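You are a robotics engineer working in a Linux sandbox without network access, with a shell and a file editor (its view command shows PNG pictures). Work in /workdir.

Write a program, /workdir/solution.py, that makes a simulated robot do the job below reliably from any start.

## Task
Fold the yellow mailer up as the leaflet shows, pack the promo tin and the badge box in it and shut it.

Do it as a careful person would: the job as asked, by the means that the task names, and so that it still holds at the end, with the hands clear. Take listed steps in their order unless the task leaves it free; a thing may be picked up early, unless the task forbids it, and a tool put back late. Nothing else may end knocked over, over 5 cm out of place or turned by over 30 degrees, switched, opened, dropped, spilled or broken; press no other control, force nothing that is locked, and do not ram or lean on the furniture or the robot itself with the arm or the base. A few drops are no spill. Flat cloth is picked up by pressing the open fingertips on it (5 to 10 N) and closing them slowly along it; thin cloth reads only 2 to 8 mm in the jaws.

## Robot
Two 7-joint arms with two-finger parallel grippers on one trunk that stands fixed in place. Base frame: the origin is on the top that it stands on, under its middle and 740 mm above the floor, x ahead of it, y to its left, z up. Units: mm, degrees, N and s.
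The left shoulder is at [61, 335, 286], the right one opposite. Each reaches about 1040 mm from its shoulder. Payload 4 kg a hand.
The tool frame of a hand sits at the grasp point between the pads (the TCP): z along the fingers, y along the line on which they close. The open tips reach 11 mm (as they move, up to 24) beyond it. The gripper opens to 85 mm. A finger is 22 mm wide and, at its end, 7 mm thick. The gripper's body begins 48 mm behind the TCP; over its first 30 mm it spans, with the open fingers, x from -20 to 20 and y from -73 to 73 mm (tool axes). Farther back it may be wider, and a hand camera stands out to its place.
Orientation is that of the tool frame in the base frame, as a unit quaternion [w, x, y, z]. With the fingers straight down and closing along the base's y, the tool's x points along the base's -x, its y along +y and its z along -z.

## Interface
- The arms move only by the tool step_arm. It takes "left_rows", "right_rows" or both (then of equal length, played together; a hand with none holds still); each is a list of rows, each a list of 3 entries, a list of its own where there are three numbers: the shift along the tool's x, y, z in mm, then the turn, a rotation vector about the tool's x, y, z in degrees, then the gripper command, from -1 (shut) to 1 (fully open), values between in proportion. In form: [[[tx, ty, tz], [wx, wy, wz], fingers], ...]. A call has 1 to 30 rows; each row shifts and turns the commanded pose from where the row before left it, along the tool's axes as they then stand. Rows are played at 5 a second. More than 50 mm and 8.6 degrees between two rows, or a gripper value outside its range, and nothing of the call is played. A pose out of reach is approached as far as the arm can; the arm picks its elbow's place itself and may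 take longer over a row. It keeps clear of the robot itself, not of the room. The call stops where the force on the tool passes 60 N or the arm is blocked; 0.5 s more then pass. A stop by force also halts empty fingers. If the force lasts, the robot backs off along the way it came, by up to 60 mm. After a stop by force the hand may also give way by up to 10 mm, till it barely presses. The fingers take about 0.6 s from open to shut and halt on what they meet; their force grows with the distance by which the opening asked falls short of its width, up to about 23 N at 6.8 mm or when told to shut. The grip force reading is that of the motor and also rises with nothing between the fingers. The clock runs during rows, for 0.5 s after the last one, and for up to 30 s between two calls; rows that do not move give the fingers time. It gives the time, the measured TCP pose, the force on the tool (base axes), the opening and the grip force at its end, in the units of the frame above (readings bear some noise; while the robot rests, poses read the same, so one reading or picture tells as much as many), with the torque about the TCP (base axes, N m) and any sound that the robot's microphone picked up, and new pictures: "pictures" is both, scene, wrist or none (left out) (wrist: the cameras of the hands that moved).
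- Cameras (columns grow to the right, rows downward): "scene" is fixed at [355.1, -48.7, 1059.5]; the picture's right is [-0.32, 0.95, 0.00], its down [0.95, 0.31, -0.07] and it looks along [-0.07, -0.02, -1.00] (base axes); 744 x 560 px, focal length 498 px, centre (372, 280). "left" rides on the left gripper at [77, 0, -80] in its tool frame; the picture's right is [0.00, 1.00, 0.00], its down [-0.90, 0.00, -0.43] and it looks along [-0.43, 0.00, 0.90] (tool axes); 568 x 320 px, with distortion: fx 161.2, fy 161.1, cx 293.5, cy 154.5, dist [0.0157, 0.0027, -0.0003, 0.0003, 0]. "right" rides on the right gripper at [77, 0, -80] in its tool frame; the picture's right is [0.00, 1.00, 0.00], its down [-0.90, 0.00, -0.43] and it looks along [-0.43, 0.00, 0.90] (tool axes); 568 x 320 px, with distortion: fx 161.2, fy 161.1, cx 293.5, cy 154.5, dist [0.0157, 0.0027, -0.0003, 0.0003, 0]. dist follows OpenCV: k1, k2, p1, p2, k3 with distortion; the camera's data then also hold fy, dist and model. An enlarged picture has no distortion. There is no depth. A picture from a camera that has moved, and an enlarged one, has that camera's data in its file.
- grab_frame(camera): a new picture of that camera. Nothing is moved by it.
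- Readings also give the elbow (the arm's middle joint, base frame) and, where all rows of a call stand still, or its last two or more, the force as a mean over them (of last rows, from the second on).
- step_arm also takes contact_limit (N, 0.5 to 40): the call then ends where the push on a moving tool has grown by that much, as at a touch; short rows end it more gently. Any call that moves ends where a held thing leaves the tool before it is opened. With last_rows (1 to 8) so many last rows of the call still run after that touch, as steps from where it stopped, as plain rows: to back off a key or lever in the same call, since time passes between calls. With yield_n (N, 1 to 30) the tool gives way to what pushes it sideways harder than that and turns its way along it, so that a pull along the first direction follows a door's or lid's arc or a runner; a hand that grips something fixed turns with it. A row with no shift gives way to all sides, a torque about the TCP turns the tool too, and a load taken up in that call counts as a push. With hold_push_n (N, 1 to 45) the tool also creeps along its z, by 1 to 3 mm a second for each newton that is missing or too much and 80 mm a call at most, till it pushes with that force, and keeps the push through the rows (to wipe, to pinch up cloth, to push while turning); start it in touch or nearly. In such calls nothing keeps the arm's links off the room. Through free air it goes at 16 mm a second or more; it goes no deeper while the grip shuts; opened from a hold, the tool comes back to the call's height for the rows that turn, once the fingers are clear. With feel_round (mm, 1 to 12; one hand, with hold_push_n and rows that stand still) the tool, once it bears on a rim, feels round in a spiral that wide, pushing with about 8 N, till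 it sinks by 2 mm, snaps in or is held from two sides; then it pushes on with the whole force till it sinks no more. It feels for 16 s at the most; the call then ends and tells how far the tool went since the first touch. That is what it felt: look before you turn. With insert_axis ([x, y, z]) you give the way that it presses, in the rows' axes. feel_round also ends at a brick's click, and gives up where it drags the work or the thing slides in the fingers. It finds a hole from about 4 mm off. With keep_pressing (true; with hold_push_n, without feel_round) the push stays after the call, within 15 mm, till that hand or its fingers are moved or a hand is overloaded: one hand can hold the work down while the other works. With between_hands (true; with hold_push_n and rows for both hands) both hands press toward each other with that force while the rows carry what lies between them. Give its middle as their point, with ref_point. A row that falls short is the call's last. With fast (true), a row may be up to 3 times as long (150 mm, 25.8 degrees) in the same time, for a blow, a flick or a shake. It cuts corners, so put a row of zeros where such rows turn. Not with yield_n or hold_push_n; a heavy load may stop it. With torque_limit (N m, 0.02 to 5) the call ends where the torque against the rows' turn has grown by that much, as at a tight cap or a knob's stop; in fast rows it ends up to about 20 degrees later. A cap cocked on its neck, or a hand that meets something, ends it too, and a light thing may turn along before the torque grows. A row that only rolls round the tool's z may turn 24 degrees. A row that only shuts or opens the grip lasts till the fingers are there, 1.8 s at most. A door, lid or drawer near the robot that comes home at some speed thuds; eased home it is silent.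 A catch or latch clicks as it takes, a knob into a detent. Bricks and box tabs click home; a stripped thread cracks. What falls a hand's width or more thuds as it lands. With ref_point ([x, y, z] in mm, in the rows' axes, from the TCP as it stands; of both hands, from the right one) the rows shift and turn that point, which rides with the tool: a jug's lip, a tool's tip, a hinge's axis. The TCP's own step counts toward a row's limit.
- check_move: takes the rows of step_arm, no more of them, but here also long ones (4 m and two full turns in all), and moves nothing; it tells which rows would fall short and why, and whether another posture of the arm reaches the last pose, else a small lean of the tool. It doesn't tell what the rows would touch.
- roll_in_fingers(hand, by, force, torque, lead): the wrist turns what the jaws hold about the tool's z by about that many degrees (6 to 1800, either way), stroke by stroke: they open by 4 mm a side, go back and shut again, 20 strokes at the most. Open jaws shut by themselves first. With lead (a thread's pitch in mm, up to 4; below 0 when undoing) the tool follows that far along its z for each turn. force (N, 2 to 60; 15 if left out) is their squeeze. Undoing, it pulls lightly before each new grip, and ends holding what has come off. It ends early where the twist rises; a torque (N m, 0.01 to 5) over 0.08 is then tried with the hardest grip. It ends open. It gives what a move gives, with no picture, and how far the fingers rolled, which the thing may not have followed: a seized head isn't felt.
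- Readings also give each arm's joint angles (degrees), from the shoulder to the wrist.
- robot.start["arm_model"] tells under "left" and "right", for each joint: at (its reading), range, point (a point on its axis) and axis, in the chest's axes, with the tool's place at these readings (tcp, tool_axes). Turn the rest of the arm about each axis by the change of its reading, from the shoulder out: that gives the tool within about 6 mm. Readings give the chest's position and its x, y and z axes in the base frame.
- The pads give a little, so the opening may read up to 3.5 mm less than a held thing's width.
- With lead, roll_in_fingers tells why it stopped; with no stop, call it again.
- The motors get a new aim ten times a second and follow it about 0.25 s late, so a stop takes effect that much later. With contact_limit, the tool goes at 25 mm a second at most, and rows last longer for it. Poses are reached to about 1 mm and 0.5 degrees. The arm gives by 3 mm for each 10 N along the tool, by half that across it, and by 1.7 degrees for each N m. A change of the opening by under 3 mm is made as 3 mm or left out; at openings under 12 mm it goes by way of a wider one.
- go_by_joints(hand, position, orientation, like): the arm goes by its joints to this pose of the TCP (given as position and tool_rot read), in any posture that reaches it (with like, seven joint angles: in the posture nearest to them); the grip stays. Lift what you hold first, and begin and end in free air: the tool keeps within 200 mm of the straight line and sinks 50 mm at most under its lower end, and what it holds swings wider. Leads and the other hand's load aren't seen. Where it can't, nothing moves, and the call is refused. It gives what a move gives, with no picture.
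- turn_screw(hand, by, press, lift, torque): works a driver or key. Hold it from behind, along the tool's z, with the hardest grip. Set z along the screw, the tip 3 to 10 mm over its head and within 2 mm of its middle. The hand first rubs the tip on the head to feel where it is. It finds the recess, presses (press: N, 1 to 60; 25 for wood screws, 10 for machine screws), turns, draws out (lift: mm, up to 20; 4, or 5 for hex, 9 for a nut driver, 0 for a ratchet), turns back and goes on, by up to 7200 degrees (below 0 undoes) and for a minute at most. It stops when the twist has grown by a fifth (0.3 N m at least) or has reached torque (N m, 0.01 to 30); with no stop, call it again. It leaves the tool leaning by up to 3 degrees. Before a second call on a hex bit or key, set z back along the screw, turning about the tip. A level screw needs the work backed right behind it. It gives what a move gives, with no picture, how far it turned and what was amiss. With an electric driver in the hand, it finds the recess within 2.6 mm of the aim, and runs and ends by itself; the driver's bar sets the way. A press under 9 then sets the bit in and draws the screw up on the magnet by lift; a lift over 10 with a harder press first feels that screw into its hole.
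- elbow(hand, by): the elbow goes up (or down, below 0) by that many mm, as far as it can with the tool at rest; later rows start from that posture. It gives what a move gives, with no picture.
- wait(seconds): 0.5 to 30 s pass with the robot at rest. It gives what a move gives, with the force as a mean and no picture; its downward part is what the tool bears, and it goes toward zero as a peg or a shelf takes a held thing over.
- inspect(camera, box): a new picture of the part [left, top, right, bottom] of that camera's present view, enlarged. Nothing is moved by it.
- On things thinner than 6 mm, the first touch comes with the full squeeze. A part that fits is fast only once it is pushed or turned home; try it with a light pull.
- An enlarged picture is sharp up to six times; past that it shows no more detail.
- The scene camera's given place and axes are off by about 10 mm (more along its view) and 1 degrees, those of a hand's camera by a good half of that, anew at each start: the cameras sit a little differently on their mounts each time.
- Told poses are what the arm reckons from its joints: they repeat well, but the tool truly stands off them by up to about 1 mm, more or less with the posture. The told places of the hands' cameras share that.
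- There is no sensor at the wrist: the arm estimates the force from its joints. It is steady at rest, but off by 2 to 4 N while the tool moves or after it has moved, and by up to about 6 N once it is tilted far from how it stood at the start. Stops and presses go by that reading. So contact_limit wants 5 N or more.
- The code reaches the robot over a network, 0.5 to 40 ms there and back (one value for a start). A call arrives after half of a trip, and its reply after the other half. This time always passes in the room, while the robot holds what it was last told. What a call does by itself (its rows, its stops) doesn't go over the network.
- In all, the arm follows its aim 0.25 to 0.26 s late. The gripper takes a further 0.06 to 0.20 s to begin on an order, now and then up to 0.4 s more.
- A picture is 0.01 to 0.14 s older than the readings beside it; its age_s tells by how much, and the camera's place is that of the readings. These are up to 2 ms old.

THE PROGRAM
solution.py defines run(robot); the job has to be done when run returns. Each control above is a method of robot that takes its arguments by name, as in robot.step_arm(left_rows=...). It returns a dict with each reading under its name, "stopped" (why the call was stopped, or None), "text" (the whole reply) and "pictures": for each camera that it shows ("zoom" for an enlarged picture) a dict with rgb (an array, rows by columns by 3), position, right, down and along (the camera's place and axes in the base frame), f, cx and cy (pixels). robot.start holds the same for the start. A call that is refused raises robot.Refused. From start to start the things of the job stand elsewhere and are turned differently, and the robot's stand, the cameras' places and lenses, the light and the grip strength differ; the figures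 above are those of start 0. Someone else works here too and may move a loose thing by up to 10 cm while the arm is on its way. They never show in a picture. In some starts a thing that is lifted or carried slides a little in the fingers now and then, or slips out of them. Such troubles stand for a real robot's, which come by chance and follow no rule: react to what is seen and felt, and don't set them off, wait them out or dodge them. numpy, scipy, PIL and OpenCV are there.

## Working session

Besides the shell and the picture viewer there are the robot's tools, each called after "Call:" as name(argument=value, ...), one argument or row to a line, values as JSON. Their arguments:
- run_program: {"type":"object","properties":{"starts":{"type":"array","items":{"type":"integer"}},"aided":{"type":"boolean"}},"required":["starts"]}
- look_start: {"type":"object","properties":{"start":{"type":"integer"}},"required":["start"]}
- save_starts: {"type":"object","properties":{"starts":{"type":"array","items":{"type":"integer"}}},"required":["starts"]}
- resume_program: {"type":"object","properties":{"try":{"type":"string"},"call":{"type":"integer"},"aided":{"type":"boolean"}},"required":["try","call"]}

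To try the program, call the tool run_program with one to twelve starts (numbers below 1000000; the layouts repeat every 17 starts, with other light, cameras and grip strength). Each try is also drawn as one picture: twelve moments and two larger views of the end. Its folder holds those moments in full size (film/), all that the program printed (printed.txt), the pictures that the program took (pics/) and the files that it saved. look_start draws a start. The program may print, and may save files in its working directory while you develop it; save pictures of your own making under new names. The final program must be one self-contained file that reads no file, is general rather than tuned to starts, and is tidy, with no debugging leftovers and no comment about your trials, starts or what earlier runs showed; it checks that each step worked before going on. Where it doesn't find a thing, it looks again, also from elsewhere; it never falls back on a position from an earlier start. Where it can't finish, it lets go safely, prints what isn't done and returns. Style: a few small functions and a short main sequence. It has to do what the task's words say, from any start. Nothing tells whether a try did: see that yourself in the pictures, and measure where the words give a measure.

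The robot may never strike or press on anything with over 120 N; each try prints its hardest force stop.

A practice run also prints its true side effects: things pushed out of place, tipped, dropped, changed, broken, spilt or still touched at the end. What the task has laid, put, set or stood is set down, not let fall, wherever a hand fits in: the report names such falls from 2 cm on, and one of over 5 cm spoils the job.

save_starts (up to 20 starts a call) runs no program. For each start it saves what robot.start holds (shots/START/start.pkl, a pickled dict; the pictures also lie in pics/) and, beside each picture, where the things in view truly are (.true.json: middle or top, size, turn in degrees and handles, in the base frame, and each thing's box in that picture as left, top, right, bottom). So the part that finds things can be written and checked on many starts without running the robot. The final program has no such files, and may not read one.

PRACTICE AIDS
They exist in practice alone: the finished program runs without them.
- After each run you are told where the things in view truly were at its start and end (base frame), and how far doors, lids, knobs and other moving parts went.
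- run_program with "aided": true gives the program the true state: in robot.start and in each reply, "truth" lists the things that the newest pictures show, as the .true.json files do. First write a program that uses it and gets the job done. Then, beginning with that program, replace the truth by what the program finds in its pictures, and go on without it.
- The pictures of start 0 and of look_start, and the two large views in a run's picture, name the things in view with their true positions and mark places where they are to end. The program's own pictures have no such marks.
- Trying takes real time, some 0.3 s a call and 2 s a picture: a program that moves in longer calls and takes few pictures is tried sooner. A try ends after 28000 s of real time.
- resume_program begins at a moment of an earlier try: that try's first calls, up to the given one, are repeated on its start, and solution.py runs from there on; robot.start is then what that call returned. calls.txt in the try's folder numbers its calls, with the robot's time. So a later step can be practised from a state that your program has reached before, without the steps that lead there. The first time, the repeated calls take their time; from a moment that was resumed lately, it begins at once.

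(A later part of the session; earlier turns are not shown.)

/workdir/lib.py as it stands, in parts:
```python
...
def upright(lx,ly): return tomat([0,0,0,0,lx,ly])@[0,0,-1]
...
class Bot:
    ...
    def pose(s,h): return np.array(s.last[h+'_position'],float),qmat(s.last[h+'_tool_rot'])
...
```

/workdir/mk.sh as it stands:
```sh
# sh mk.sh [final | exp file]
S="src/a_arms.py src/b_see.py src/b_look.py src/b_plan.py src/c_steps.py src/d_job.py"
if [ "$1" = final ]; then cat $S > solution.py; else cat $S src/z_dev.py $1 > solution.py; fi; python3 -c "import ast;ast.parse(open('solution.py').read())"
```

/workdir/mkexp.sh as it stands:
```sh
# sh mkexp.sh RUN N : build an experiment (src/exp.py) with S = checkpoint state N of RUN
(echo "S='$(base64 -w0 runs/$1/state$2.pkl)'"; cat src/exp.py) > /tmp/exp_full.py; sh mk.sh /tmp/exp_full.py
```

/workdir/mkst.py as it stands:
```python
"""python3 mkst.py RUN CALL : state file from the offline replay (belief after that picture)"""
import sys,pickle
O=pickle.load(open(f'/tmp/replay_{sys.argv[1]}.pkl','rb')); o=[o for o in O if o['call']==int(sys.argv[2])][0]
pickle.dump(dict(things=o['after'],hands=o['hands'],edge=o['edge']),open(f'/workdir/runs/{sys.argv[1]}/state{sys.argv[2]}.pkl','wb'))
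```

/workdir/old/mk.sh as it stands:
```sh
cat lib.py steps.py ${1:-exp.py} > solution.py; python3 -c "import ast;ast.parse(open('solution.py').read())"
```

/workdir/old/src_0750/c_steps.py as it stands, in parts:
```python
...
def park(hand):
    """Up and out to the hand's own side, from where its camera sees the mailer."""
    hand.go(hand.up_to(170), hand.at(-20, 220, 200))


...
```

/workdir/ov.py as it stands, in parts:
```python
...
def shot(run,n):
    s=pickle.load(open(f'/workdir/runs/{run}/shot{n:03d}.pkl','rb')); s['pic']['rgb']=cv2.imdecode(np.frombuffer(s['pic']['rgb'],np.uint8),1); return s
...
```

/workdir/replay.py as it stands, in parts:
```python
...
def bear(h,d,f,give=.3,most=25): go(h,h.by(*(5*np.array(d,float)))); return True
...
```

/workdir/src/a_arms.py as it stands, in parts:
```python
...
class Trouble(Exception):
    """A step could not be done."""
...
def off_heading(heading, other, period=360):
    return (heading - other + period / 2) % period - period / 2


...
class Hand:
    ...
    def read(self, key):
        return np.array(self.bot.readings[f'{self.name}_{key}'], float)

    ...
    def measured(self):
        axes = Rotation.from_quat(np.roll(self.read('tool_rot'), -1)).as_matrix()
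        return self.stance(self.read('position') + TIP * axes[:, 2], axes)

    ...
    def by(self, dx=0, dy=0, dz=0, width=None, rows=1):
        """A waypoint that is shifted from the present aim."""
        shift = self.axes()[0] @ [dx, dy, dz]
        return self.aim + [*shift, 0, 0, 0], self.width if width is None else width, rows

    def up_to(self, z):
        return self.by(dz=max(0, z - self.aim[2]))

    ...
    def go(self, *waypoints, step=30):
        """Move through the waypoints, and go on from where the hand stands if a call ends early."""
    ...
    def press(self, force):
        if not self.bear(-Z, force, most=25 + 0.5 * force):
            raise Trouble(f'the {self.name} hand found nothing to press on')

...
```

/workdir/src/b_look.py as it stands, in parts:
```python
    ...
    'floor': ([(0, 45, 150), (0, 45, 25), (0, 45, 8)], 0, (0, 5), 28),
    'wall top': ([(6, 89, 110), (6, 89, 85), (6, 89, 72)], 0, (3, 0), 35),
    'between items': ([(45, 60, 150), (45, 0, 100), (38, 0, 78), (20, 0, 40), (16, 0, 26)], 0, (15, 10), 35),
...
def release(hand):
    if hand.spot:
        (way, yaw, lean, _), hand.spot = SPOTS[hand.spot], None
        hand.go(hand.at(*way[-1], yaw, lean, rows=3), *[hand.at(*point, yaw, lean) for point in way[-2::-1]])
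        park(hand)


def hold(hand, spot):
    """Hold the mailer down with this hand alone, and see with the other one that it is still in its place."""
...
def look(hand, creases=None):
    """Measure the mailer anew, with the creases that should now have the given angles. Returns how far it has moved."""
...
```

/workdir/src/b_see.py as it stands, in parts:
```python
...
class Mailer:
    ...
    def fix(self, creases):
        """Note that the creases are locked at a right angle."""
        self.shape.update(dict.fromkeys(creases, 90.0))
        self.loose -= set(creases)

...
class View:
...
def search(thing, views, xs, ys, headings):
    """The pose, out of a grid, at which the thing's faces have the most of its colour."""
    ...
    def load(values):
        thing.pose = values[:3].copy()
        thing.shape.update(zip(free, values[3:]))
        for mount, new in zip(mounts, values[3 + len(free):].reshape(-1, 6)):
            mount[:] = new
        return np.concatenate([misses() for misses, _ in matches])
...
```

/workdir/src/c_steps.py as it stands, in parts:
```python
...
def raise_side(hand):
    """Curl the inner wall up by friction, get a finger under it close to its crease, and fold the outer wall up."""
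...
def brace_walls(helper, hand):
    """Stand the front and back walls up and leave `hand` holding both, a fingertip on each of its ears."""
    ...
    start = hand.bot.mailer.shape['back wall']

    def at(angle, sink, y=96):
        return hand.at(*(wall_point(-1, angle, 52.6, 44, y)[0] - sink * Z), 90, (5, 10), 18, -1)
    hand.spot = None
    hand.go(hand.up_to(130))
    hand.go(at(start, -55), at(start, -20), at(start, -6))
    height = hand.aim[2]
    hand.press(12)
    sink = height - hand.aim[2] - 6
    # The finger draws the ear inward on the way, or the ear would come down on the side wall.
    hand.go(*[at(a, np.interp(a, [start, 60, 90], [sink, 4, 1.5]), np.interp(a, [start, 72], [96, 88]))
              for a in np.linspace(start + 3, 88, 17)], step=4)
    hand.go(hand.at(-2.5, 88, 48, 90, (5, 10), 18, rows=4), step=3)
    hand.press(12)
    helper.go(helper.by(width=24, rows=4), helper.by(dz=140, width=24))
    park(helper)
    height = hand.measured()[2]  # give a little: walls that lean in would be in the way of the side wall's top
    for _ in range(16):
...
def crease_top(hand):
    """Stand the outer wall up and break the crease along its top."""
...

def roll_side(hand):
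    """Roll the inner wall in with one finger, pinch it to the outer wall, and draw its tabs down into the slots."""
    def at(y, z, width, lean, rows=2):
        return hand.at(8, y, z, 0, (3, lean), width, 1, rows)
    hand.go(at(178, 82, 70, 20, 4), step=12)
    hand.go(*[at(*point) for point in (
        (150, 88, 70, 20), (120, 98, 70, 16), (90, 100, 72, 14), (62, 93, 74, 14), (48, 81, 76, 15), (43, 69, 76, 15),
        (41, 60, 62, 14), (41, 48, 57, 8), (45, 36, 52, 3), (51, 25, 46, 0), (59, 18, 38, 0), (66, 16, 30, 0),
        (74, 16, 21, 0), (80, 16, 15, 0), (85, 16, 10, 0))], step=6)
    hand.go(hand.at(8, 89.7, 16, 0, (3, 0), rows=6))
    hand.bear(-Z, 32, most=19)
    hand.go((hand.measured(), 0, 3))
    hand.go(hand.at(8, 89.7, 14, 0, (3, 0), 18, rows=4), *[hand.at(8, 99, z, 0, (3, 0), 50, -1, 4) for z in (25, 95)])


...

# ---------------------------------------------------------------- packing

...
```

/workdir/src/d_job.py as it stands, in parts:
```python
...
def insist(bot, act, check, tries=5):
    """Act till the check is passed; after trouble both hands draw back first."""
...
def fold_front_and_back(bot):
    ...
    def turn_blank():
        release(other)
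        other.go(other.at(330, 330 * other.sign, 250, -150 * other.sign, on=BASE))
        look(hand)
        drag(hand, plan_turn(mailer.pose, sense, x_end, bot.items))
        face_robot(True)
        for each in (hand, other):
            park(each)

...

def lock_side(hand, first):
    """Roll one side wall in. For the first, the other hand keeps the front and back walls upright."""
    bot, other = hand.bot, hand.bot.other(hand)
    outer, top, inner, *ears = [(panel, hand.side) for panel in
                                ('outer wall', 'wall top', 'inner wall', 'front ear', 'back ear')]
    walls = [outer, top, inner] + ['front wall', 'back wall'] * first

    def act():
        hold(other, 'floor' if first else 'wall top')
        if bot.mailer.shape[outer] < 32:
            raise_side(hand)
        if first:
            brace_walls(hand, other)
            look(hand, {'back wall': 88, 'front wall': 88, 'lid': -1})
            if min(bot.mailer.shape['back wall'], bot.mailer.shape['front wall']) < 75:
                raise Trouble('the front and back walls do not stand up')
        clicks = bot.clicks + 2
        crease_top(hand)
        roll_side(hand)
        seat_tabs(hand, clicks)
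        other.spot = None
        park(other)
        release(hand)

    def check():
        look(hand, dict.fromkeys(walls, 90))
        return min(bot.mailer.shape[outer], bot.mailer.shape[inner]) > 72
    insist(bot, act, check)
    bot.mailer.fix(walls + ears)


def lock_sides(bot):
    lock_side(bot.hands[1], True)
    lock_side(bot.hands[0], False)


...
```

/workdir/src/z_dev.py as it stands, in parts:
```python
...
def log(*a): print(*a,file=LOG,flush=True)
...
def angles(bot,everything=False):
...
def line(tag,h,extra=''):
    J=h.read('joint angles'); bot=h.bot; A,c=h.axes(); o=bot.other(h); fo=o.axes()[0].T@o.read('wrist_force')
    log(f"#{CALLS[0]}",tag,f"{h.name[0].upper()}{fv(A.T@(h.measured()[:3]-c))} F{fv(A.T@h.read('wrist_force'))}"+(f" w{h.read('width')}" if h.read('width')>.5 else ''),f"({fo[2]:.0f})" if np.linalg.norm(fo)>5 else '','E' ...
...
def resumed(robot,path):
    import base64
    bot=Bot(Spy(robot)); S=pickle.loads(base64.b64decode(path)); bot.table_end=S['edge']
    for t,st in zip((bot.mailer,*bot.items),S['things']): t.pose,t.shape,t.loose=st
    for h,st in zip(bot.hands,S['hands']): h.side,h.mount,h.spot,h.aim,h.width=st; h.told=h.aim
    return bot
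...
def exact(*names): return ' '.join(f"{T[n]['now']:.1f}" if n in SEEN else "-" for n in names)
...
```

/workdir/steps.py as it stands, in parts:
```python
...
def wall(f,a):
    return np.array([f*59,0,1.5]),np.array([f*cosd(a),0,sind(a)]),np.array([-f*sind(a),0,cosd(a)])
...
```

Call:
resume_program(
  try="069_start106",
  call=33,
  aided=true,
)

```text
start 106: the program ran to its end; ended at 84 s after 0 calls; force stops 0; side effects: mailer is still touched; mailer front is still touched; picture: runs/076_start106/film.png
truly, at the start (base frame, mm): yellow mailer middle [285.0, -117.0, 2.0], turned 117.0 degrees; promo tin middle [145.0, 207.0, 10.0], turned -63.0 degrees; yellow mailer inside top [281.0, -119.0, 3.0], turned 117.0 degrees; badge box middle [228.0, -387.0, 10.0], turned -40.0 degrees; yellow mailer right front ear middle [311.0, 27.0, 2.0], turned to -0.0 degrees (shut 90.0, open 0.0); yellow mailer front wall middle [365.0, -76.0, 2.0], turned to 0.0 degrees (shut 90.0, open 0.0); yellow mailer right outer wall middle [228.0, -6.0, 2.0], turned to -0.0 degrees (shut 90.0, open 0.0); yellow mailer right wall top middle [212.0, 25.0, 2.0], turned to 0.0 degrees (shut 90.0, open 0.0); yellow mailer left front ear middle [417.0, -180.0, 2.0], turned to -0.0 degrees (shut 90.0, open 0.0); yellow mailer right inner wall middle [197.0, 56.0, 2.0], turned to 0.0 degrees (shut 90.0, open 0.0); yellow mailer right back ear middle [153.0, -54.0, 2.0], turned to 0.0 degrees (shut 90.0, open 0.0); yellow mailer left outer wall middle [342.0, -229.0, 2.0], turned to -0.0 degrees (shut 90.0, open 0.0); yellow mailer back wall middle [204.0, -159.0, 2.0], turned to -0.0 degrees (shut 90.0, open 0.0); yellow mailer left inner wall middle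 [373.0, -290.0, 2.0], turned to 0.0 degrees (shut 90.0, open 0.0); yellow mailer left wall top middle [358.0, -260.0, 2.0], turned to 0.0 degrees (shut 90.0, open 0.0); yellow mailer left back ear middle [258.0, -261.0, 2.0], turned to 0.0 degrees (shut 90.0, open 0.0)
truly, at the end (base frame, mm): yellow mailer middle [285.0, -118.0, 2.0], turned 117.0 degrees; promo tin middle [145.0, 207.0, 10.0], turned -63.0 degrees; yellow mailer inside top [281.0, -119.0, 3.0], turned 117.0 degrees; badge box middle [228.0, -387.0, 10.0], turned -40.0 degrees; yellow mailer front wall middle [365.0, -77.0, 2.0], turned to -0.0 degrees (shut 90.0, open 0.0); yellow mailer back wall middle [204.0, -159.0, 2.0], turned to 0.0 degrees (shut 90.0, open 0.0); yellow mailer left front ear middle [417.0, -181.0, 2.0], turned to -0.0 degrees (shut 90.0, open 0.0); yellow mailer right outer wall middle [228.0, -6.0, 2.0], turned to 0.0 degrees (shut 90.0, open 0.0); yellow mailer right back ear middle [153.0, -55.0, 2.0], turned to 0.0 degrees (shut 90.0, open 0.0); yellow mailer right front ear middle [311.0, 26.0, 2.0], turned to 0.0 degrees (shut 90.0, open 0.0); yellow mailer right wall top middle [212.0, 25.0, 2.0], turned to -0.0 degrees (shut 90.0, open 0.0); yellow mailer left outer wall middle [342.0, -229.0, 2.0], turned to 0.0 degrees (shut 90.0, open 0.0); yellow mailer left back ear middle [258.0, -262.0, 2.0], turned to 0.0 degrees (shut 90.0, open 0.0); yellow mailer lid middle [125.0, -199.0, 2.0], turned to -0.0 degrees (shut 90.0, open 0.0); yellow mailer left wall top middle [358.0, -260.0, 2.0], turned to -0.0 degrees (shut 90.0, open 0.0); yellow mailer right lid wing middle [77.0, -106.0, 2.0], turned to 0.0 degrees (shut 90.0, open 0.0)
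truly, parts that move: yellow mailer right front ear turns from 90 (shut) to 0 (open) degrees: -0 at the start, -0 to -0 on the way, 0 at the end; yellow mailer front wall turns from 90 (shut) to 0 (open) degrees: 0 at the start, 0 to 0 on the way, -0 at the end; yellow mailer right outer wall turns from 90 (shut) to 0 (open) degrees: -0 at the start, -0 to -0 on the way, 0 at the end; yellow mailer right wall top turns from 90 (shut) to 0 (open) degrees: 0 at the start, 0 to 0 on the way, -0 at the end; yellow mailer left front ear turns from 90 (shut) to 0 (open) degrees: -0 at the start, -0 to -0 on the way, -0 at the end; yellow mailer right inner wall turns from 90 (shut) to 0 (open) degrees: 0 at the start, 0 to 0 on the way, -0 at the end; yellow mailer right back ear turns from 90 (shut) to 0 (open) degrees: 0 at the start, 0 to 0 on the way, 0 at the end; yellow mailer left outer wall turns from 90 (shut) to 0 (open) degrees: -0 at the start, -0 to -0 on the way, 0 at the end
```

```bash
cd /workdir && grep -E "^#0|force|position" runs/076_start106/log.txt | cut -c1-200
```

```text
left_position: [249.7, -115.7, 26.7]
left_wrist_force: [0.0, 2.9, 40.8]
left_finger_force: 23.7
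right_position: [391.7, -90.1, 25.5]
right_wrist_force: [11.9, 4.9, 3.0]
right_finger_force: 6.4
chest position: [-0.2, -0.0, 286.1]
#0 start L[-31.0 15.5 2.8] F[1.3 2.6 40.8] (3) E[0.0 0.0 0.0 0.0 0.0 0.0]   
#0 start R[104.2 24.3 1.7] F[12.8 1.1 3.0] w32.0 (41) E[0.0 0.0 0.0 0.0 0.0 0.0]   
```

```bash
cd /workdir && python3 - <<'E'
import glob,re,pickle,numpy as np
src=''.join(open(f'/workdir/src/{f}.py').read() for f in ('a_arms','b_see','b_look'))
exec(src)
rows={}
for d in sorted(sum((glob.glob(f'runs/{r}_*') for r in('061','062','065','071')),[])):
    L=open(d+'/log.txt').read().split('\n'); o=[]
    cps=[i for i,l in enumerate(L) if l.startswith('CHECKPOINT') and 'lock_side' in l]
    if len(cps)<2: continue
    end=[i for i,l in enumerate(L) if l.startswith('CHECKPOINT') and 'pack' in l]
    shots=sorted({int(re.search(r'shot(\d+)',l)[1]) for l in L[cps[0]:(end or [9999])[0]] if l.startswith('==')})
    for k,n in enumerate(shots[:4]):
        s=pickle.load(open(f'{d}/shot{n:03d}.pkl','rb')); m=s['truth']['yellow mailer']; tp=np.array([*m['centre'][:2],m['yaw']-90.])
        try: s2=pickle.load(open(f'{d}/shot{n+1:03d}.pkl','rb'))
        except: continue
        b=s['state'][0][0]-tp; a=s2['state'][0][0]-tp; b[2]=off_heading(b[2],0); a[2]=off_heading(a[2],0)
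        o.append('%4.1f %4.1f %4.1f > %4.1f %4.1f %4.1f'%(*b,*a)); rows.setdefault(k,[]).append([*b,*a])
    print(d[5:].ljust(13),' | '.join(o))
for k,r in rows.items(): r=np.array(r); print(k,'mean',r.mean(0).round(1),'sd',r.std(0).round(1))
E
```

```text
061_start19   -0.1 -0.6 -0.1 > -4.4 -1.7  0.5 | -2.4 -0.7  1.5 > -2.4 -1.1  0.2 | -2.4 -1.1  0.2 > -4.0  1.6 -0.3 | -2.0  0.6 -1.3 > -3.2  1.5  0.4
061_start27    0.2 -1.8  0.5 > -1.7 -2.0 -0.2 | -0.7 -0.0 -0.2 > -2.6 -1.3  0.1 | -2.6 -1.3  0.1 > -2.6 -1.3  0.1 | -2.6 -1.3  0.1 > -1.6 28.5  0.0
061_start37    0.1  1.0 -0.1 > -1.2 -0.3 -0.3 | -0.2 -2.3 -0.3 > -1.1  0.3  0.0 | -1.1  0.3  0.0 > -1.1 -0.7  0.2 | -1.1 -1.7  0.2 > -2.9 -0.7 -0.2
061_start40    0.2 -1.8 -0.3 > -2.7 -2.1  0.1 | -1.7  0.9  1.1 > -2.8 -0.5  1.0 | -2.8 -0.5  1.0 > -4.0  1.4 -0.1 | -2.0  0.4 -1.1 > -1.6  0.6  0.3
061_start44    2.2  2.4 -0.1 > -0.4  0.9  0.1 |  0.6  1.9  0.1 > -0.4  0.6  0.1 | -0.4  0.6  0.1 > -1.1  2.1 -0.3 | -0.1  1.1 -0.3 > -1.4  1.2  0.0
062_start27    1.1 -1.2 -0.1 > -1.8 -1.9 -0.0 | -2.8 -0.9 -0.0 > -2.7 -1.9  0.2 | -2.7 -1.9  0.2 > -2.3  1.3  0.1 | -2.3  1.3  0.1 > -1.3  2.8  0.2
062_start37    0.9 -0.7  0.7 > -0.6 -0.9  0.2 |  0.4 -0.9  1.2 > -1.5  0.4  0.3 | -1.5  0.4  0.3 > -0.4 -0.5  0.0 | -1.4 -0.5  0.0 > -0.8 -0.8  0.1
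062_start51    0.4 -1.8  0.2 > -2.3 -2.9  0.8 | -0.3  0.1  0.8 > -1.5 -2.1  0.5 | -1.5 -2.1  0.5 > -2.2  1.1 -0.0 | -2.2 -0.9 -0.0 > -1.2 -0.2  0.5
062_start52   -1.2 -0.7  0.1 > -3.3 -2.3  0.6 | -2.3  0.7  0.6 > -1.4 -0.9  0.5 | -1.4 -0.9  0.5 >  0.4  0.6  0.6 |  0.4 -0.4  0.6 >  0.2 -0.1  0.4
062_start59    0.7 -2.3  0.4 > -0.0 -2.4  0.5 | -0.0 -0.4  0.5 > -0.8 -1.8  0.5 | -0.8 -1.8  0.5 > -2.0 -0.7 -0.1 | -1.0 -1.7 -1.1 > -1.5 -1.2 -0.7
062_start60    1.6 -0.0  0.0 >  0.6 -1.6  0.5 |  0.6 -1.6  0.5 > -0.4 -1.8  0.4 | -0.4 -1.8  0.4 > -0.5  1.2  0.3 |  0.5 -0.8  0.3 >  2.2  2.5  0.1
062_start66   -0.3  0.5  0.3 > -2.1 -0.8  0.4 | -1.1  0.2  1.4 > -3.4  0.3  0.7 | -3.4  0.3  0.7 > -3.1  2.7 -0.2 | -2.1  1.7 -1.2 > -2.5  2.7 -0.6
065_start51   -0.4 -2.9  0.1 > -2.0 -3.3  0.6 | -2.0 -1.3  0.6 > -1.9 -3.2  0.8 | -1.9 -3.2  0.8 > -3.3  0.4 -0.4 | -1.3 -1.6 -1.4 > -1.3 -0.5  0.1
065_start53   -0.3 -1.9  0.6 > -2.1 -2.3  0.8 | -1.1  0.7  0.8 > -3.1 -1.1  0.4 | -3.1 -2.1  0.4 > -3.4 -0.5 -0.9 | -2.4 -0.5 -0.9 > -2.4 -0.3 -0.5
065_start57   -2.5  0.3  0.3 > -2.4 -0.9  0.1 | -0.4  1.1  1.1 > -2.7 -1.3  0.9 | -2.7 -1.3  0.9 > -2.9  2.1 -1.0 | -1.9  0.1 -2.0 > -0.5  1.3 -0.5
065_start62   -0.0 -0.8  0.7 > -3.2 -2.4  1.0 | -2.2 -1.4  1.0 > -1.5 -1.0  0.4 | -1.5 -1.0  0.4 > -2.2 -0.2  0.1 | -1.2 -1.2  0.1 > -1.4 -0.3  0.1
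065_start66    0.1 -0.7  0.3 > -2.3 -0.6  0.6 | -1.3  0.4  0.6 > -2.6  0.2  0.2 | -2.6  0.2  0.2 > -2.3  2.3 -0.2 | -2.3  1.3 -0.2 > -2.2  1.6  0.1
071_start106   0.2  0.1 -0.1 > -0.6 -0.9 -0.1 | -0.6  0.1  0.9 > -1.1  0.3  0.1 | -1.1  0.3  0.1 > -1.4  0.1  0.3 | -0.4 -0.9  0.3 > -0.4 -0.3  0.5
071_start113   1.3 -2.1 -0.6 > -2.6 -3.9  0.9 | -2.6  0.1  0.9 > -5.1 -3.0  0.6 | -5.1 -3.0  0.6 > -4.4 -0.5 -1.2 | -4.4 -0.5 -1.2 > -1.7 -0.9 -0.1
0 mean [ 0.2 -0.8  0.2 -1.9 -1.7  0.4] sd [1.  1.3 0.3 1.2 1.1 0.4]
1 mean [-1.1 -0.2  0.7 -2.1 -1.   0.4] sd [1.1 1.  0.5 1.1 1.1 0.3]
2 mean [-2.1 -1.   0.4 -2.3  0.6 -0.2] sd [1.1 1.1 0.3 1.3 1.2 0.4]
3 mean [-1.6 -0.3 -0.5 -1.3  2.   0. ] sd [1.1 1.  0.7 1.2 6.4 0.4]
```

```bash
cd /workdir && python3 - <<'E'
import re
p='src/c_steps.py'; s=open(p).read()
a=s.index('def roll_side(hand):'); b=s.index('# ---------------------------------------------------------------- packing')
s=s[:a]+'''def roll_side(hand, bent_over):
    """Roll the inner wall in with one finger and pinch it to the outer wall."""
    def at(y, z, width, lean, rows=2):
        return hand.at(8, y, z, 0, (3, lean), width, 1, rows)
    way = [(178, 82, 70, 20), (150, 88, 70, 20), (120, 98, 70, 16), (90, 100, 72, 14), (62, 93, 74, 14),
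           (48, 81, 76, 15), (43, 69, 76, 15)]
    if bent_over:  # the finger would pass over it, so the other finger stands the outer wall up
        way = [(130, 125, 85, 45), (115, 95, 85, 45), (42, 95, 85, 45), (46, 80, 72, 30), (44, 68, 66, 20)]
    way += [(41, 60, 62, 14), (41, 48, 57, 8), (45, 36, 52, 3), (51, 25, 46, 0), (59, 18, 38, 0), (66, 16, 30, 0),
            (74, 16, 21, 0), (80, 16, 15, 0), (85, 16, 10, 0)]
    hand.go(at(*way[0], 4), step=12)
    hand.go(*[at(*point) for point in way[1:]], step=6)
    hand.go(hand.at(8, 89.7, 16, 0, (3, 0), rows=6))


def seat_tabs(hand, braced):
    """Draw the pinched wall's tabs down into the slots, then press on its top till both have clicked."""
    bot, clicks = hand.bot, hand.bot.clicks + 2
    hand.bear(-Z, 32, most=19)
    if bot.clicks < clicks:
        if braced:  # the ear of a wall that leans out is in the way
            bot.other(hand).press(8)
        hand.bear(-Z, 46 - hand.read('wrist_force')[2], most=6)
    hand.go((hand.measured(), 0, 3))
    hand.go(hand.at(8, 89.7, 14, 0, (3, 0), 18, rows=4), *[hand.at(8, 99, z, 0, (3, 0), 50, -1, 4) for z in (25, 95)])
    for x in (6, 31, -31):
        hand.go(hand.up_to(85), hand.at(x, 89, 90, 0, (3, 0), rows=4), hand.at(x, 89, 72, 0, (3, 0), rows=2))
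        hand.press(35)
        hand.spot = 'wall top'
        if bot.clicks >= clicks:
            return
    raise Trouble('the tabs did not click into their slots')


'''+s[b:]
open(p,'w').write(s)
p='src/d_job.py'; s=open(p).read()
a=s.index('def lock_side(hand, first):'); b=s.index('def lock_sides(bot):')
s=s[:a]+'''def lock_side(hand, first):
    """Roll one side wall in. For the first, the other hand keeps the front and back walls upright."""
    bot, mailer, other = hand.bot, hand.bot.mailer, hand.bot.other(hand)
    outer, top, inner, *ears = [(panel, hand.side) for panel in
                                ('outer wall', 'wall top', 'inner wall', 'front ear', 'back ear')]
    walls = [outer, top, inner] + ['front wall', 'back wall'] * first
    expected = {wall: mailer.shape[wall] for wall in walls}

    def act():
        hold(other, 'floor' if first else 'wall top')
        bent_over = mailer.shape[inner] > 45
        if mailer.shape[outer] < 32 and not bent_over:
            raise_side(hand)
        if first:
            brace_walls(hand, other)
            check_braced(hand)
        if not bent_over:
            crease_top(hand)
        expected.update({top: 40, inner: 62})  # as they spring back if the tabs miss
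        roll_side(hand, bent_over)
        seat_tabs(hand, first)
        expected.update(dict.fromkeys(walls, 90))
        other.spot = None
        park(other)
        release(hand)

    def is_locked():
        look(hand, expected)
        return min(expected[inner], mailer.shape[inner], mailer.shape[outer]) > 72
    insist(bot, act, is_locked)
    mailer.fix(walls + ears)


'''+s[b:]
s=s.replace('''def lock_side(hand, first):''','''def check_braced(hand):
    mailer, last = hand.bot.mailer, hand.bot.mailer.pose.copy()
    if look(hand, {'back wall': 88, 'front wall': 88, 'lid': -1}) < 7:
        mailer.pose = last  # it is measured better with the walls down
    if min(mailer.shape['back wall'], mailer.shape['front wall']) < 75:
        raise Trouble('the front and back walls do not stand up')


def lock_side(hand, first):''')
open(p,'w').write(s)
E
cat > src/exp.py <<'E'
def run(robot):
    bot=resumed(robot,S); L,R=bot.hands; VERBOSE.append(1)
    for h in bot.hands: h.aim=h.told=h.measured()
    ex=lambda:log('     ',exact('front wall','back wall','right front ear','right back ear','right outer wall','right wall top','right inner wall'))
    R.width=0
    line('start',L,angles(bot,True)); line('start',R); ex()
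    seat_tabs(R,True); ex()
E
sh mkexp.sh 070_start113 169
```

```text
(no output)
```

Call:
resume_program(
  try="070_start113",
  call=177,
  aided=true,
)

```text
start 113: the program ran to its end; ended at 416 s after 15 calls; force stops 0; side effects: mailer left front ear is still touched; mailer left back ear is still touched; mailer right roll is still touched; picture: runs/077_start113/film.png
truly, at the start (base frame, mm): yellow mailer middle [212.0, -87.0, 2.0], turned 120.0 degrees; promo tin middle [250.0, 265.0, 10.0], turned 152.0 degrees; yellow mailer inside top [209.0, -89.0, 3.0], turned 120.0 degrees; badge box middle [204.0, -335.0, 10.0], turned -37.0 degrees; yellow mailer front wall middle [291.0, -42.0, 2.0], turned to 0.0 degrees (shut 90.0, open 0.0); yellow mailer left inner wall middle [309.0, -255.0, 2.0], turned to 0.0 degrees (shut 90.0, open 0.0); yellow mailer left front ear middle [348.0, -143.0, 2.0], turned to -0.0 degrees (shut 90.0, open 0.0); yellow mailer right front ear middle [232.0, 58.0, 2.0], turned to -0.0 degrees (shut 90.0, open 0.0); yellow mailer left wall top middle [292.0, -226.0, 2.0], turned to 0.0 degrees (shut 90.0, open 0.0)
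truly, at the end (base frame, mm): yellow mailer middle [291.0, -58.0, 2.0], turned -87.0 degrees; promo tin middle [250.0, 265.0, 10.0], turned 152.0 degrees; yellow mailer inside top [295.0, -58.0, 3.0], turned -87.0 degrees; badge box middle [204.0, -335.0, 10.0], turned -37.0 degrees; yellow mailer right wall top middle [295.0, -147.0, 64.0], turned to 94.0 degrees (shut 90.0, open 0.0); yellow mailer left front ear middle [254.0, 32.0, 31.0], turned to 86.4 degrees (shut 90.0, open 0.0); yellow mailer left back ear middle [321.0, 32.0, 33.0], turned to 92.7 degrees (shut 90.0, open 0.0); yellow mailer right outer wall middle [295.0, -151.0, 33.0], turned to 90.4 degrees (shut 90.0, open 0.0); yellow mailer right inner wall middle [295.0, -144.0, 33.0], turned to 86.4 degrees (shut 90.0, open 0.0); yellow mailer left outer wall middle [285.0, 61.0, 20.0], turned to 35.5 degrees (shut 90.0, open 0.0); yellow mailer left wall top middle [283.0, 89.0, 40.0], turned to 1.2 degrees (shut 90.0, open 0.0); yellow mailer left inner wall middle [283.0, 106.0, 70.0], turned to 25.8 degrees (shut 90.0, open 0.0); yellow mailer left lid wing middle [352.0, 51.0, 122.0], turned to -1.4 degrees (shut 90.0, open 0.0); yellow mailer right lid wing middle [362.0, -160.0, 122.0], turned to -0.4 degrees (shut 90.0, open 0.0); yellow mailer front wall middle [232.0, -61.0, 33.0], turned to 90.9 degrees (shut 90.0, open 0.0); yellow mailer back wall middle [351.0, -55.0, 33.0], turned to 87.2 degrees (shut 90.0, open 0.0)
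truly, parts that move: yellow mailer front wall turns from 90 (shut) to 0 (open) degrees: 0 at the start, 0 to 90.9 on the way, 90.9 at the end; yellow mailer left inner wall turns from 90 (shut) to 0 (open) degrees: 0 at the start, 0 to 25.9 on the way, 25.8 at the end; yellow mailer left front ear turns from 90 (shut) to 0 (open) degrees: -0 at the start, -0 to 86.4 on the way, 86.4 at the end; yellow mailer right front ear turns from 90 (shut) to 0 (open) degrees: -0 at the start, -0 to 90 on the way, 90 at the end; yellow mailer left wall top turns from 90 (shut) to 0 (open) degrees: 0 at the start, 0 to 1.2 on the way, 1.2 at the end; yellow mailer right inner wall turns from 90 (shut) to 0 (open) degrees: 110.5 at the start, 86.4 to 110.5 on the way, 86.4 at the end; yellow mailer right outer wall turns from 90 (shut) to 0 (open) degrees: 90 at the start, 89.6 to 90.4 on the way, 90.4 at the end; yellow mailer right wall top turns from 90 (shut) to 0 (open) degrees: 69.5 at the start, 69.5 to 94 on the way, 94 at the end
```

```bash
cd /workdir && cut -c1-200 runs/077_start113/log.txt; python3 mkst.py 070_start113 169; cat > src/exp.py <<'E'
def run(robot):
    bot=resumed(robot,S); L,R=bot.hands
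    for h in bot.hands: h.aim=h.told=h.measured(); h.spot=None; h.width=0
    line('start',L,angles(bot,True))
    go0=Hand.go
    def go(h,*w,step=30):
        if sys._getframe(1).f_code.co_name=='roll_side' and len(w)>5:
            for x in w[:7]: go0(h,x,step=step)
            go0(h,*w[7:],step=step)
        else: go0(h,*w,step=step)
    Hand.go=go
    s=R.side
    look(R,{('outer wall',s):50,('wall top',s):40,('inner wall',s):62,'front wall':50,'back wall':40})
    lock_sides(bot)
E
sh mkexp.sh 070_start113 169
```

```text
#0 start L[-3.4 88.0 53.4] F[-1.8 -1.6 3.2] w17.6  E[0.0 0.0 0.0 0.0 0.0 0.0] bw=83 fw=88 lbe=92 lfe=85 liw=26 low=45 rfe=90 riw=110 row=90 rwt=70 M[-2,-1,2|-0|0] M[-2,-1,2|-0|0] 
#0 start R[8.9 89.9 15.2] F[-1.0 -2.0 1.0] w9.2  E[0.0 0.0 0.0 0.0 0.0 0.0]  M[-2,-1,2|-0|0] 
      88.4 82.8 89.6 - 90.0 69.5 110.5
#2 seat_tabs+3 R[8.8 89.8 14.8] F[1.4 0.8 30.7] w9.2  E[0.9 1.1 11.3 0.0 -0.3 -0.0] bear True M[-3,-1,2|-0|0] 
#7 seat_tabs+6 L[-3.6 87.6 51.3] F[-1.1 -2.0 11.1] w18.4 (28) E[0.6 -0.2 3.5 0.0 -0.0 0.2] bear True low=37 riw=101 rwt=80 M[-3,-1,2|-0|0] 
   ! t406.5  heard: click, click
#9 seat_tabs+7 R[8.0 89.7 9.3] F[-0.9 0.3 33.2] w9.2 (10) E[1.6 1.3 11.9 0.0 -0.7 -0.0] bear False bw=86 M[-3,-1,2|-0|0] 
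#10 seat_tabs+8 R[8.0 89.7 9.4] F[-0.3 -2.5 2.0] w9.2 (10) E[0.0 -0.0 0.1 0.0 -0.0 0.1]  M[-3,-1,2|-0|0] 
#11 seat_tabs+9 R[8.3 73.6 92.3] F[1.0 -2.1 -1.6] w50.4 (9) E[-0.5 0.4 0.6 -0.2 -0.3 0.2]  M[-3,-1,2|-0|1] 
#12 seat_tabs+11 R[7.5 88.7 71.7] F[2.2 0.7 0.2] (9) E[-1.5 0.2 0.0 -0.0 0.1 -0.0]  M[-3,-1,2|-0|1] 
#15 seat_tabs+12 R[6.9 86.9 65.3] F[2.9 3.0 33.8] (7) E[-1.3 2.6 13.0 -0.0 0.3 -0.1] bear True riw=86 rwt=94 M[-3,-1,2|-0|0] 
      90.9 - 90.0 - 90.4 94.0 86.4
```

Call:
resume_program(
  try="070_start113",
  call=196,
  aided=true,
)

```text
start 113: the program crashed; ended at 623 s after 95 calls; force stops 0; side effects: none; picture: runs/078_start113/film.png
truly, at the start (base frame, mm): yellow mailer middle [212.0, -87.0, 2.0], turned 120.0 degrees; promo tin middle [250.0, 265.0, 10.0], turned 152.0 degrees; yellow mailer inside top [209.0, -89.0, 3.0], turned 120.0 degrees; badge box middle [204.0, -335.0, 10.0], turned -37.0 degrees; yellow mailer front wall middle [291.0, -42.0, 2.0], turned to 0.0 degrees (shut 90.0, open 0.0); yellow mailer left inner wall middle [309.0, -255.0, 2.0], turned to 0.0 degrees (shut 90.0, open 0.0); yellow mailer left front ear middle [348.0, -143.0, 2.0], turned to -0.0 degrees (shut 90.0, open 0.0); yellow mailer right front ear middle [232.0, 58.0, 2.0], turned to -0.0 degrees (shut 90.0, open 0.0); yellow mailer left wall top middle [292.0, -226.0, 2.0], turned to 0.0 degrees (shut 90.0, open 0.0)
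truly, at the end (base frame, mm): yellow mailer middle [274.0, -238.0, 43.0], turned -79.0 degrees; promo tin middle [250.0, 265.0, 10.0], turned 152.0 degrees; yellow mailer inside top [278.0, -237.0, 41.0], turned -79.0 degrees; badge box middle [204.0, -335.0, 10.0], turned -37.0 degrees; yellow mailer right inner wall middle [347.0, -340.0, 95.0], turned to 71.4 degrees (shut 90.0, open 0.0); yellow mailer right wall top middle [336.0, -365.0, 79.0], turned to 21.0 degrees (shut 90.0, open 0.0); yellow mailer right outer wall middle [313.0, -347.0, 60.0], turned to 47.9 degrees (shut 90.0, open 0.0); yellow mailer right lid wing middle [455.0, -309.0, 0.0], turned to -0.4 degrees (shut 90.0, open 0.0); yellow mailer right front ear middle [283.0, -330.0, 109.0], turned to 84.2 degrees (shut 90.0, open 0.0); yellow mailer right back ear middle [363.0, -315.0, 28.0], turned to 82.2 degrees (shut 90.0, open 0.0); yellow mailer left inner wall middle [307.0, -88.0, 105.0], turned to 26.0 degrees (shut 90.0, open 0.0); yellow mailer left wall top middle [285.0, -100.0, 81.0], turned to 1.3 degrees (shut 90.0, open 0.0); yellow mailer lid middle [434.0, -206.0, 0.0], turned to -2.0 degrees (shut 90.0, open 0.0); yellow mailer left outer wall middle [270.0, -124.0, 61.0], turned to 53.2 degrees (shut 90.0, open 0.0); yellow mailer front wall middle [240.0, -245.0, 115.0], turned to 57.1 degrees (shut 90.0, open 0.0); yellow mailer tuck flap middle [517.0, -189.0, -3.0], turned to 0.5 degrees (shut 90.0, open 0.0)
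truly, parts that move: yellow mailer front wall turns from 90 (shut) to 0 (open) degrees: 0 at the start, 0 to 92.3 on the way, 57.1 at the end; yellow mailer left inner wall turns from 90 (shut) to 0 (open) degrees: 0 at the start, 0 to 39 on the way, 26 at the end; yellow mailer left front ear turns from 90 (shut) to 0 (open) degrees: -0 at the start, -0 to 123.4 on the way, 86.7 at the end; yellow mailer right front ear turns from 90 (shut) to 0 (open) degrees: -0 at the start, -0 to 90 on the way, 84.2 at the end; yellow mailer left wall top turns from 90 (shut) to 0 (open) degrees: 0 at the start, 0 to 4.9 on the way, 1.3 at the end; yellow mailer right inner wall turns from 90 (shut) to 0 (open) degrees: 109.2 at the start, 64.1 to 121.2 on the way, 71.4 at the end; yellow mailer right outer wall turns from 90 (shut) to 0 (open) degrees: 90 at the start, 46.6 to 90.4 on the way, 47.9 at the end; yellow mailer right wall top turns from 90 (shut) to 0 (open) degrees: 70.9 at the start, 7.1 to 71.5 on the way, 21 at the end
Traceback (most recent call last):
  File "solution.py", line 1413, in run
    lock_sides(bot)
    ~~~~~~~~~~^^^^^
  File "solution.py", line 1209, in lock_sides
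    lock_side(bot.hands[1], True)
    ~~~~~~~~~^^^^^^^^^^^^^^^^^^^^
  File "solution.py", line 1204, in lock_side
    insist(bot, act, is_locked)
    ~~~~~~^^^^^^^^^^^^^^^^^^^^^
  File "solution.py", line 1384, in insist
    _insist(bot,act,checked,**k)
    ~~~~~~~^^^^^^^^^^^^^^^^^^^^^
  File "solution.py", line 1084, in insist
    if check():
       ~~~~~^^
  File "solution.py", line 1381, in checked
    r=check()
  File "solution.py", line 1202, in is_locked
    look(hand, expected)
    ~~~~^^^^^^^^^^^^^^^^
  File "solution.py", line 644, in look
    look_round(hand, mailer)
    ~~~~~~~~~~^^^^^^^^^^^^^^
  File "solution.py", line 633, in look_round
    raise Trouble(f'the {thing.name} is nowhere to be seen')
<run_path>.Trouble: the mailer is nowhere to be seen
```

```bash
cd /workdir && cut -c1-200 runs/078_start113/log.txt | head -70
```

```text
#0 start L[-20.0 220.0 199.7] F[-0.5 -0.0 -2.3]   bw=46 lbe=83 lfe=83 liw=26 low=44 rfe=88 riw=64 row=49 rwt=39 M[29,2,2|-2|0] M[29,2,2|-2|0] 
== #1 shot0 mailer q0.95 err[0.0 -2.2 -0.1] lbe83 rbe82 lfe86 rfe94/88 liw21 riw59/64 low52/44 row49 rwt30/39 bw46 fw57 lid-1
== #1 shot0 mailer q0.96 err[-0.2 -2.2 -0.2] lbe83 rbe82 lfe86 rfe93/88 liw21 riw59/64 low52/44 row49 rwt31/39 bw46 fw57 lid-1
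CHECKPOINT 1 lock_side
#2 hold+7 L[-1.2 45.3 6.8] F[-1.8 -0.5 -1.3]    fw=57 rbe=82 M[-0,-2,2|0|0] 
#6 hold+8 L[-1.1 44.8 2.5] F[1.0 2.6 26.8]   bear True M[-0,-2,2|0|0] 
== #7 shot1 mailer q0.94 err[-0.3 -2.2 -0.2] lbe82 rbe82 lfe86 rfe94/88 liw21 riw57/64 low52/44 row50 rwt25 bw46 fw57 lid-1
#9 brace_walls+4 R[79.7 49.7 25.0] F[1.7 -1.3 1.0] w64.0 (27)    
#10 brace_walls+5 R[57.6 50.3 31.2] F[3.4 1.0 3.6] w3.6 (26)   fw=92 lfe=88 
#11 brace_walls+13 L[1.9 48.3 129.7] F[-2.2 1.0 -1.4]    M[-1,-2,2|0|0] 
#13 brace_walls+14 L[-56.4 95.9 75.5] F[-1.8 -1.0 -0.1] w18.0    M[-1,-2,2|0|0] 
#20 brace_walls+16 L[-61.0 98.1 65.8] F[-3.5 1.2 12.3] w18.8   bear True bw=41 lbe=80 M[-1,-2,2|0|0] 
#21 brace_walls+19 L[-9.5 88.3 55.4] F[-2.4 -0.4 3.9] w18.0    bw=87 lbe=93 M[-1,-2,2|0|0] 
#22 brace_walls+21 L[-4.8 87.8 51.8] F[-2.9 0.2 6.0] w17.6    bw=92 rbe=88 M[-1,-2,2|0|0] 
#25 brace_walls+22 L[-4.4 87.6 50.9] F[-1.5 0.4 19.6] w18.0   bear True M[-1,-2,2|0|0] 
#26 brace_walls+23 R[58.2 49.5 169.1] F[0.7 -0.1 0.2] w24.0 (19)   lid=-4 M[-1,-2,2|0|0] 
#28 park+5 R[-20.7 219.5 198.8] F[2.3 -0.6 -2.1] (19) E[0.7 0.5 -0.9 -0.0 -0.0 0.2]  M[-1,-2,2|0|0] 
#29 brace_walls+28 L[-4.0 87.6 50.6] F[-1.1 1.2 16.9] w18.0    M[-1,-2,2|0|0] 
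#30 brace_walls+28 L[-3.9 87.6 50.6] F[-1.5 0.7 14.1] w18.0    M[-1,-2,2|0|0] 
#31 brace_walls+28 L[-3.6 87.5 50.8] F[-2.1 0.1 8.2] w18.0    M[-1,-2,2|0|0] 
#32 brace_walls+28 L[-3.4 87.7 51.0] F[-3.2 -0.6 5.8] w18.0    M[-1,-2,2|0|0] 
#33 brace_walls+28 L[-3.3 87.7 51.0] F[-3.1 -0.6 5.9] w18.0    M[-1,-2,2|0|0] 
#34 brace_walls+28 L[-3.2 88.4 51.2] F[-1.6 -0.1 4.4] w18.0    M[-1,-2,2|0|0] 
#35 brace_walls+28 L[-2.9 88.6 52.4] F[-1.5 0.2 3.9] w18.0    bw=88 lid=-1 M[-1,-2,2|0|0] 
#36 brace_walls+28 L[-2.8 88.6 53.1] F[-1.4 0.7 3.4] w17.6    fw=90 M[-1,-2,2|0|0] 
== #37 shot2 mailer q0.88 err[-3.2 -5.2 1.3] lbe82/94 rbe82 lfe85 rfe96 liw21 riw61 low53/44 row51 rwt25 bw80/86 fw93 lid6/-1
#38 roll_side+10 R[6.4 151.7 85.2] F[-0.2 -2.9 0.8] w85.2    bw=85 M[-1,-2,2|0|0] 
#39 roll_side+11 R[7.4 136.4 55.0] F[-1.3 -2.3 1.4] w85.2    M[-1,-2,2|0|0] 
#40 roll_side+11 R[6.6 63.6 55.2] F[-0.0 -2.7 0.4] w85.2    row=73 M[-1,-2,2|0|0] 
#41 roll_side+11 R[6.7 73.7 54.5] F[-0.6 -0.2 0.6] w72.4    lbe=97 row=63 M[-1,-2,6|0|3] 
#42 roll_side+11 R[6.7 73.5 49.2] F[-0.4 -3.3 -1.0] w66.8    row=69 M[-1,-2,5|0|2] 
#43 roll_side+11 R[7.1 71.4 45.9] F[-0.1 -0.8 0.6] w64.4    riw=72 row=74 rwt=34 M[-0,-2,4|-1|2] 
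#44 roll_side+11 R[7.2 70.1 39.1] F[-1.4 1.2 1.7] w62.4    riw=91 row=79 rwt=17 M[1,-3,2|-1|0] 
#45 roll_side+11 R[6.4 72.9 33.2] F[-0.7 2.9 7.0] w59.6    riw=107 rwt=9 M[1,-3,2|-1|0] 
   JUMP yellow mailer [258.0, -62.0, 2.0] -90.0 -> [257.0, -78.0, 2.0] -89.0
#46 roll_side+11 R[7.4 87.4 19.4] F[2.1 -6.5 9.1] w54.8    lbe=82 riw=120 row=83 M[2,13,2|0|0] 
#47 roll_side+12 R[7.5 87.9 19.1] F[0.3 -7.0 8.4] w54.8    low=42 M[3,13,2|0|0] 
   ! t525.6 stopped in row 3 (right hand): the held thing left the tool; the commanded pose is now the measured one 
#48 seat_tabs+3 R[8.3 91.7 4.9] F[-0.9 -0.7 -1.9] w9.2   TROUBLE fw=84 lbe=93 lfe=97 row=90 rwt=58 M[2,2,2|-1|0] 
LET GO Trouble('the right hand was stopped in row 3 (right hand): the held thing left the tool; the commanded pose is now the measured one')
#49 let_go+11 L[-1.7 87.2 52.2] F[-4.0 -0.5 3.9] w44.4    lbe=96 lfe=101 M[2,2,2|-1|0] 
#50 let_go+12 L[7.1 104.0 138.5] F[0.5 0.6 -1.7] w42.8    lbe=83 lfe=88 M[2,2,2|-1|0] J[110, 17, 68, 130, -33, 37, -110]
#52 park+5 L[-20.0 219.4 198.4] F[-1.6 0.4 -1.9]  E[0.0 -0.6 -1.3 -0.1 -0.1 0.2]  M[2,2,2|-1|0] 
#53 let_go+11 R[8.4 91.9 5.0] F[-0.7 -0.9 -1.7] w34.8    bw=80 fw=80 riw=108 rwt=49 M[3,11,2|0|0] 
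#54 let_go+12 R[12.8 90.7 95.2] F[1.8 -1.5 -0.1] w35.2    rwt=46 M[13,14,77|0|25] 
#55 park+5 R[-19.9 221.3 199.5] F[-0.8 -0.4 -3.8] w26.0  E[-0.1 -1.3 -0.2 -0.0 0.2 0.2]  riw=115 M[-18,140,183|0|41] 
== #56 shot3 mailer q0.02 err[-17.8 138.9 0.1] lbe82 rbe82 lfe85 rfe96/89 liw21 riw0/115 low53/40 row0/90 rwt12/48 bw64/80 fw96/80 lid7/-1
== #56 shot3 mailer q0.02 err[-17.8 138.9 0.1] lbe82 rbe82 lfe85 rfe96/89 liw21 riw0/115 low53/40 row0/90 rwt12/48 bw64/80 fw96/80 lid7/-1
== #56 shot3 mailer q0.68 err[16.7 138.7 -0.0] lbe82 rbe82 lfe83 rfe99/89 liw23 riw-1/115 low59/40 row-3/90 rwt11/48 bw64/80 fw88/80 lid6/-1
== #56 shot3 mailer q0.68 err[16.8 137.6 -0.0] lbe82 rbe82 lfe84 rfe99/89 liw22 riw11/115 low58/40 row1/90 rwt-1/48 bw87/80 fw88/80 lid8/-1
== #56 shot3 mailer q0.68 err[16.8 137.6 -0.0] lbe82 rbe82 lfe84 rfe99/89 liw22 riw11/115 low58/40 row1/90 rwt-1/48 bw87/80 fw88/80 lid8/-1
== #56 shot3 mailer q0.66 err[17.8 134.1 -0.0] lbe82 rbe82 lfe87 rfe96/89 liw23 riw11/115 low54/40 row0/90 rwt-1/48 bw80 fw90/80 lid6/-1
CHECK FAILED
#57 hold+7 L[0.5 45.4 8.0] F[-2.1 -0.7 -0.8] (-6)   liw=30 low=48 riw=121 rwt=58 M[18,128,181|-1|42] 
   ! t552.3  the left wrist leant on something, up to 4 N
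   ! t553.4  the left wrist leant on something, up to 4 N
   ! t554.3  the left wrist leant on something, up to 4 N
   ! t555.2  the left wrist leant on something, up to 4 N
#61 hold+8 L[0.3 44.6 0.1] F[-0.7 2.7 26.5] (-6)  bear True liw=39 low=41 lwt=5 M[17,128,180|-1|42] 
== #62 shot4 mailer q0.66 err[20.9 120.6 0.2] lbe82 rbe82 lfe84 rfe101/90 liw22/39 riw9/120 low58/41 row-3/90 rwt-3/60 bw91/82 fw88/82 lid10/-1
== #62 shot4 mailer q0.66 err[20.9 120.6 0.2] lbe82 rbe82 lfe84 rfe101/90 liw22/39 riw9/120 low58/41 row-3/90 rwt-3/60 bw91/82 fw88/82 lid10/-1
== #62 shot4 mailer q0.75 err[22.3 120.3 -0.3] lbe82 rbe82 lfe84 rfe97/90 liw22/39 riw10/120 low58/41 row-4/90 rwt-3/60 bw87/82 fw89/82 lid8/-1
#63 raise_side+9 R[0.0 218.7 5.3] F[1.6 2.1 4.8] w31.2 (28)   liw=26 low=55 lwt=1 riw=114 rwt=44 M[-6,139,2|0|0] 
#66 raise_side+9 R[-0.4 218.9 2.4] F[1.3 1.1 8.4] w30.8 (27)  bear True M[-7,139,2|0|0] 
#74 raise_side+9 R[0.3 194.9 2.2] F[0.9 0.4 2.8] w31.2 (28)  bear False low=70 riw=111 rwt=47 M[-7,115,2|-1|0] 
#75 raise_side+10 R[0.4 170.7 50.4] F[0.2 1.2 -0.4] w33.2 (27)   lbe=90 low=90 M[-6,92,50|0|3] 
#76 raise_side+11 R[0.0 218.4 19.6] F[-1.8 -3.7 0.0] w44.8 (27)   lbe=83 low=49 riw=103 rwt=42 M[-1,143,12|3|7] 
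   ! t579.4 stopped in row 26 (right hand): the arm was blocked; the commanded pose is now the measured one 
#77 raise_side+12 R[5.4 153.3 71.9] F[-1.4 0.3 -0.4] w48.0   TROUBLE bw=76 fw=76 lbe=123 lfe=123 low=96 riw=107 rwt=34 M[1,82,59|1|6] 
LET GO Trouble('the right hand was stopped in row 26 (right hand): the arm was blocked; the commanded pose is now the measured one')
```

```bash
cd /workdir && python3 - <<'E'
p='src/c_steps.py'; s=open(p).read()
a=s.index('    way = [(178, 82, 70, 20)'); b=s.index('def seat_tabs')
s=s[:a]+'''    way = [(178, 82, 70, 20), (150, 88, 70, 20), (120, 98, 70, 16), (90, 100, 72, 14), (62, 93, 74, 14),
           (48, 81, 76, 15), (43, 69, 76, 15), (41, 60, 62, 14), (41, 48, 57, 8), (45, 36, 52, 3)]
    if bent_over:  # the finger would pass over it, so the other finger stands the outer wall up
        way = [(130, 125, 85, 45), (115, 97, 85, 45), (42, 97, 85, 45), (46, 92, 73, 45), (51, 87, 63, 45),
               (49, 74, 55, 30), (48, 58, 50, 14), (48, 46, 49, 6), (49, 35, 47, 3)]
    way += [(51, 25, 46, 0), (59, 18, 38, 0), (66, 16, 30, 0), (74, 16, 21, 0), (80, 16, 15, 0), (85, 16, 10, 0)]
    hand.go(at(*way[0], 4), step=12)
    hand.go(*[at(*point) for point in way[1:]], step=6)
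    hand.go(hand.at(8, 89.7, 16, 0, (3, 0), rows=6))
    if hand.read('width') > 13:
        hand.go(at(45, 36, 85, 0, 5), at(45, 70, 85, 15), at(60, 110, 85, 15), step=8)
        raise Trouble('the inner wall did not roll in')


'''+s[b:]
s=s.replace('''    hand.press(12)
    helper.go(helper.by(width=24, rows=4)''','''    hand.press(12)
    hand.spot = 'ears'
    helper.go(helper.by(width=24, rows=4)''')
open(p,'w').write(s)
p='src/b_look.py'; s=open(p).read()
s=s.replace('''    'wall top': (''','''    'ears': ([(-2.5, 88, 150), (-2.5, 88, 75)], 90, (5, 10), 12),
    'wall top': (''')
open(p,'w').write(s)
p='src/d_job.py'; s=open(p).read()
s=s.replace('''        other.spot = None
        park(other)
        release(hand)
''','''        release(other)
        release(hand)
''')
open(p,'w').write(s)
E
sed -i 's/for x in w\[:7\]: go0/for x in w[:9]: go0/; s/\*w\[7:\]/*w[9:]/' src/exp.py; sh mkexp.sh 070_start113 169
```

```text
(no output)
```

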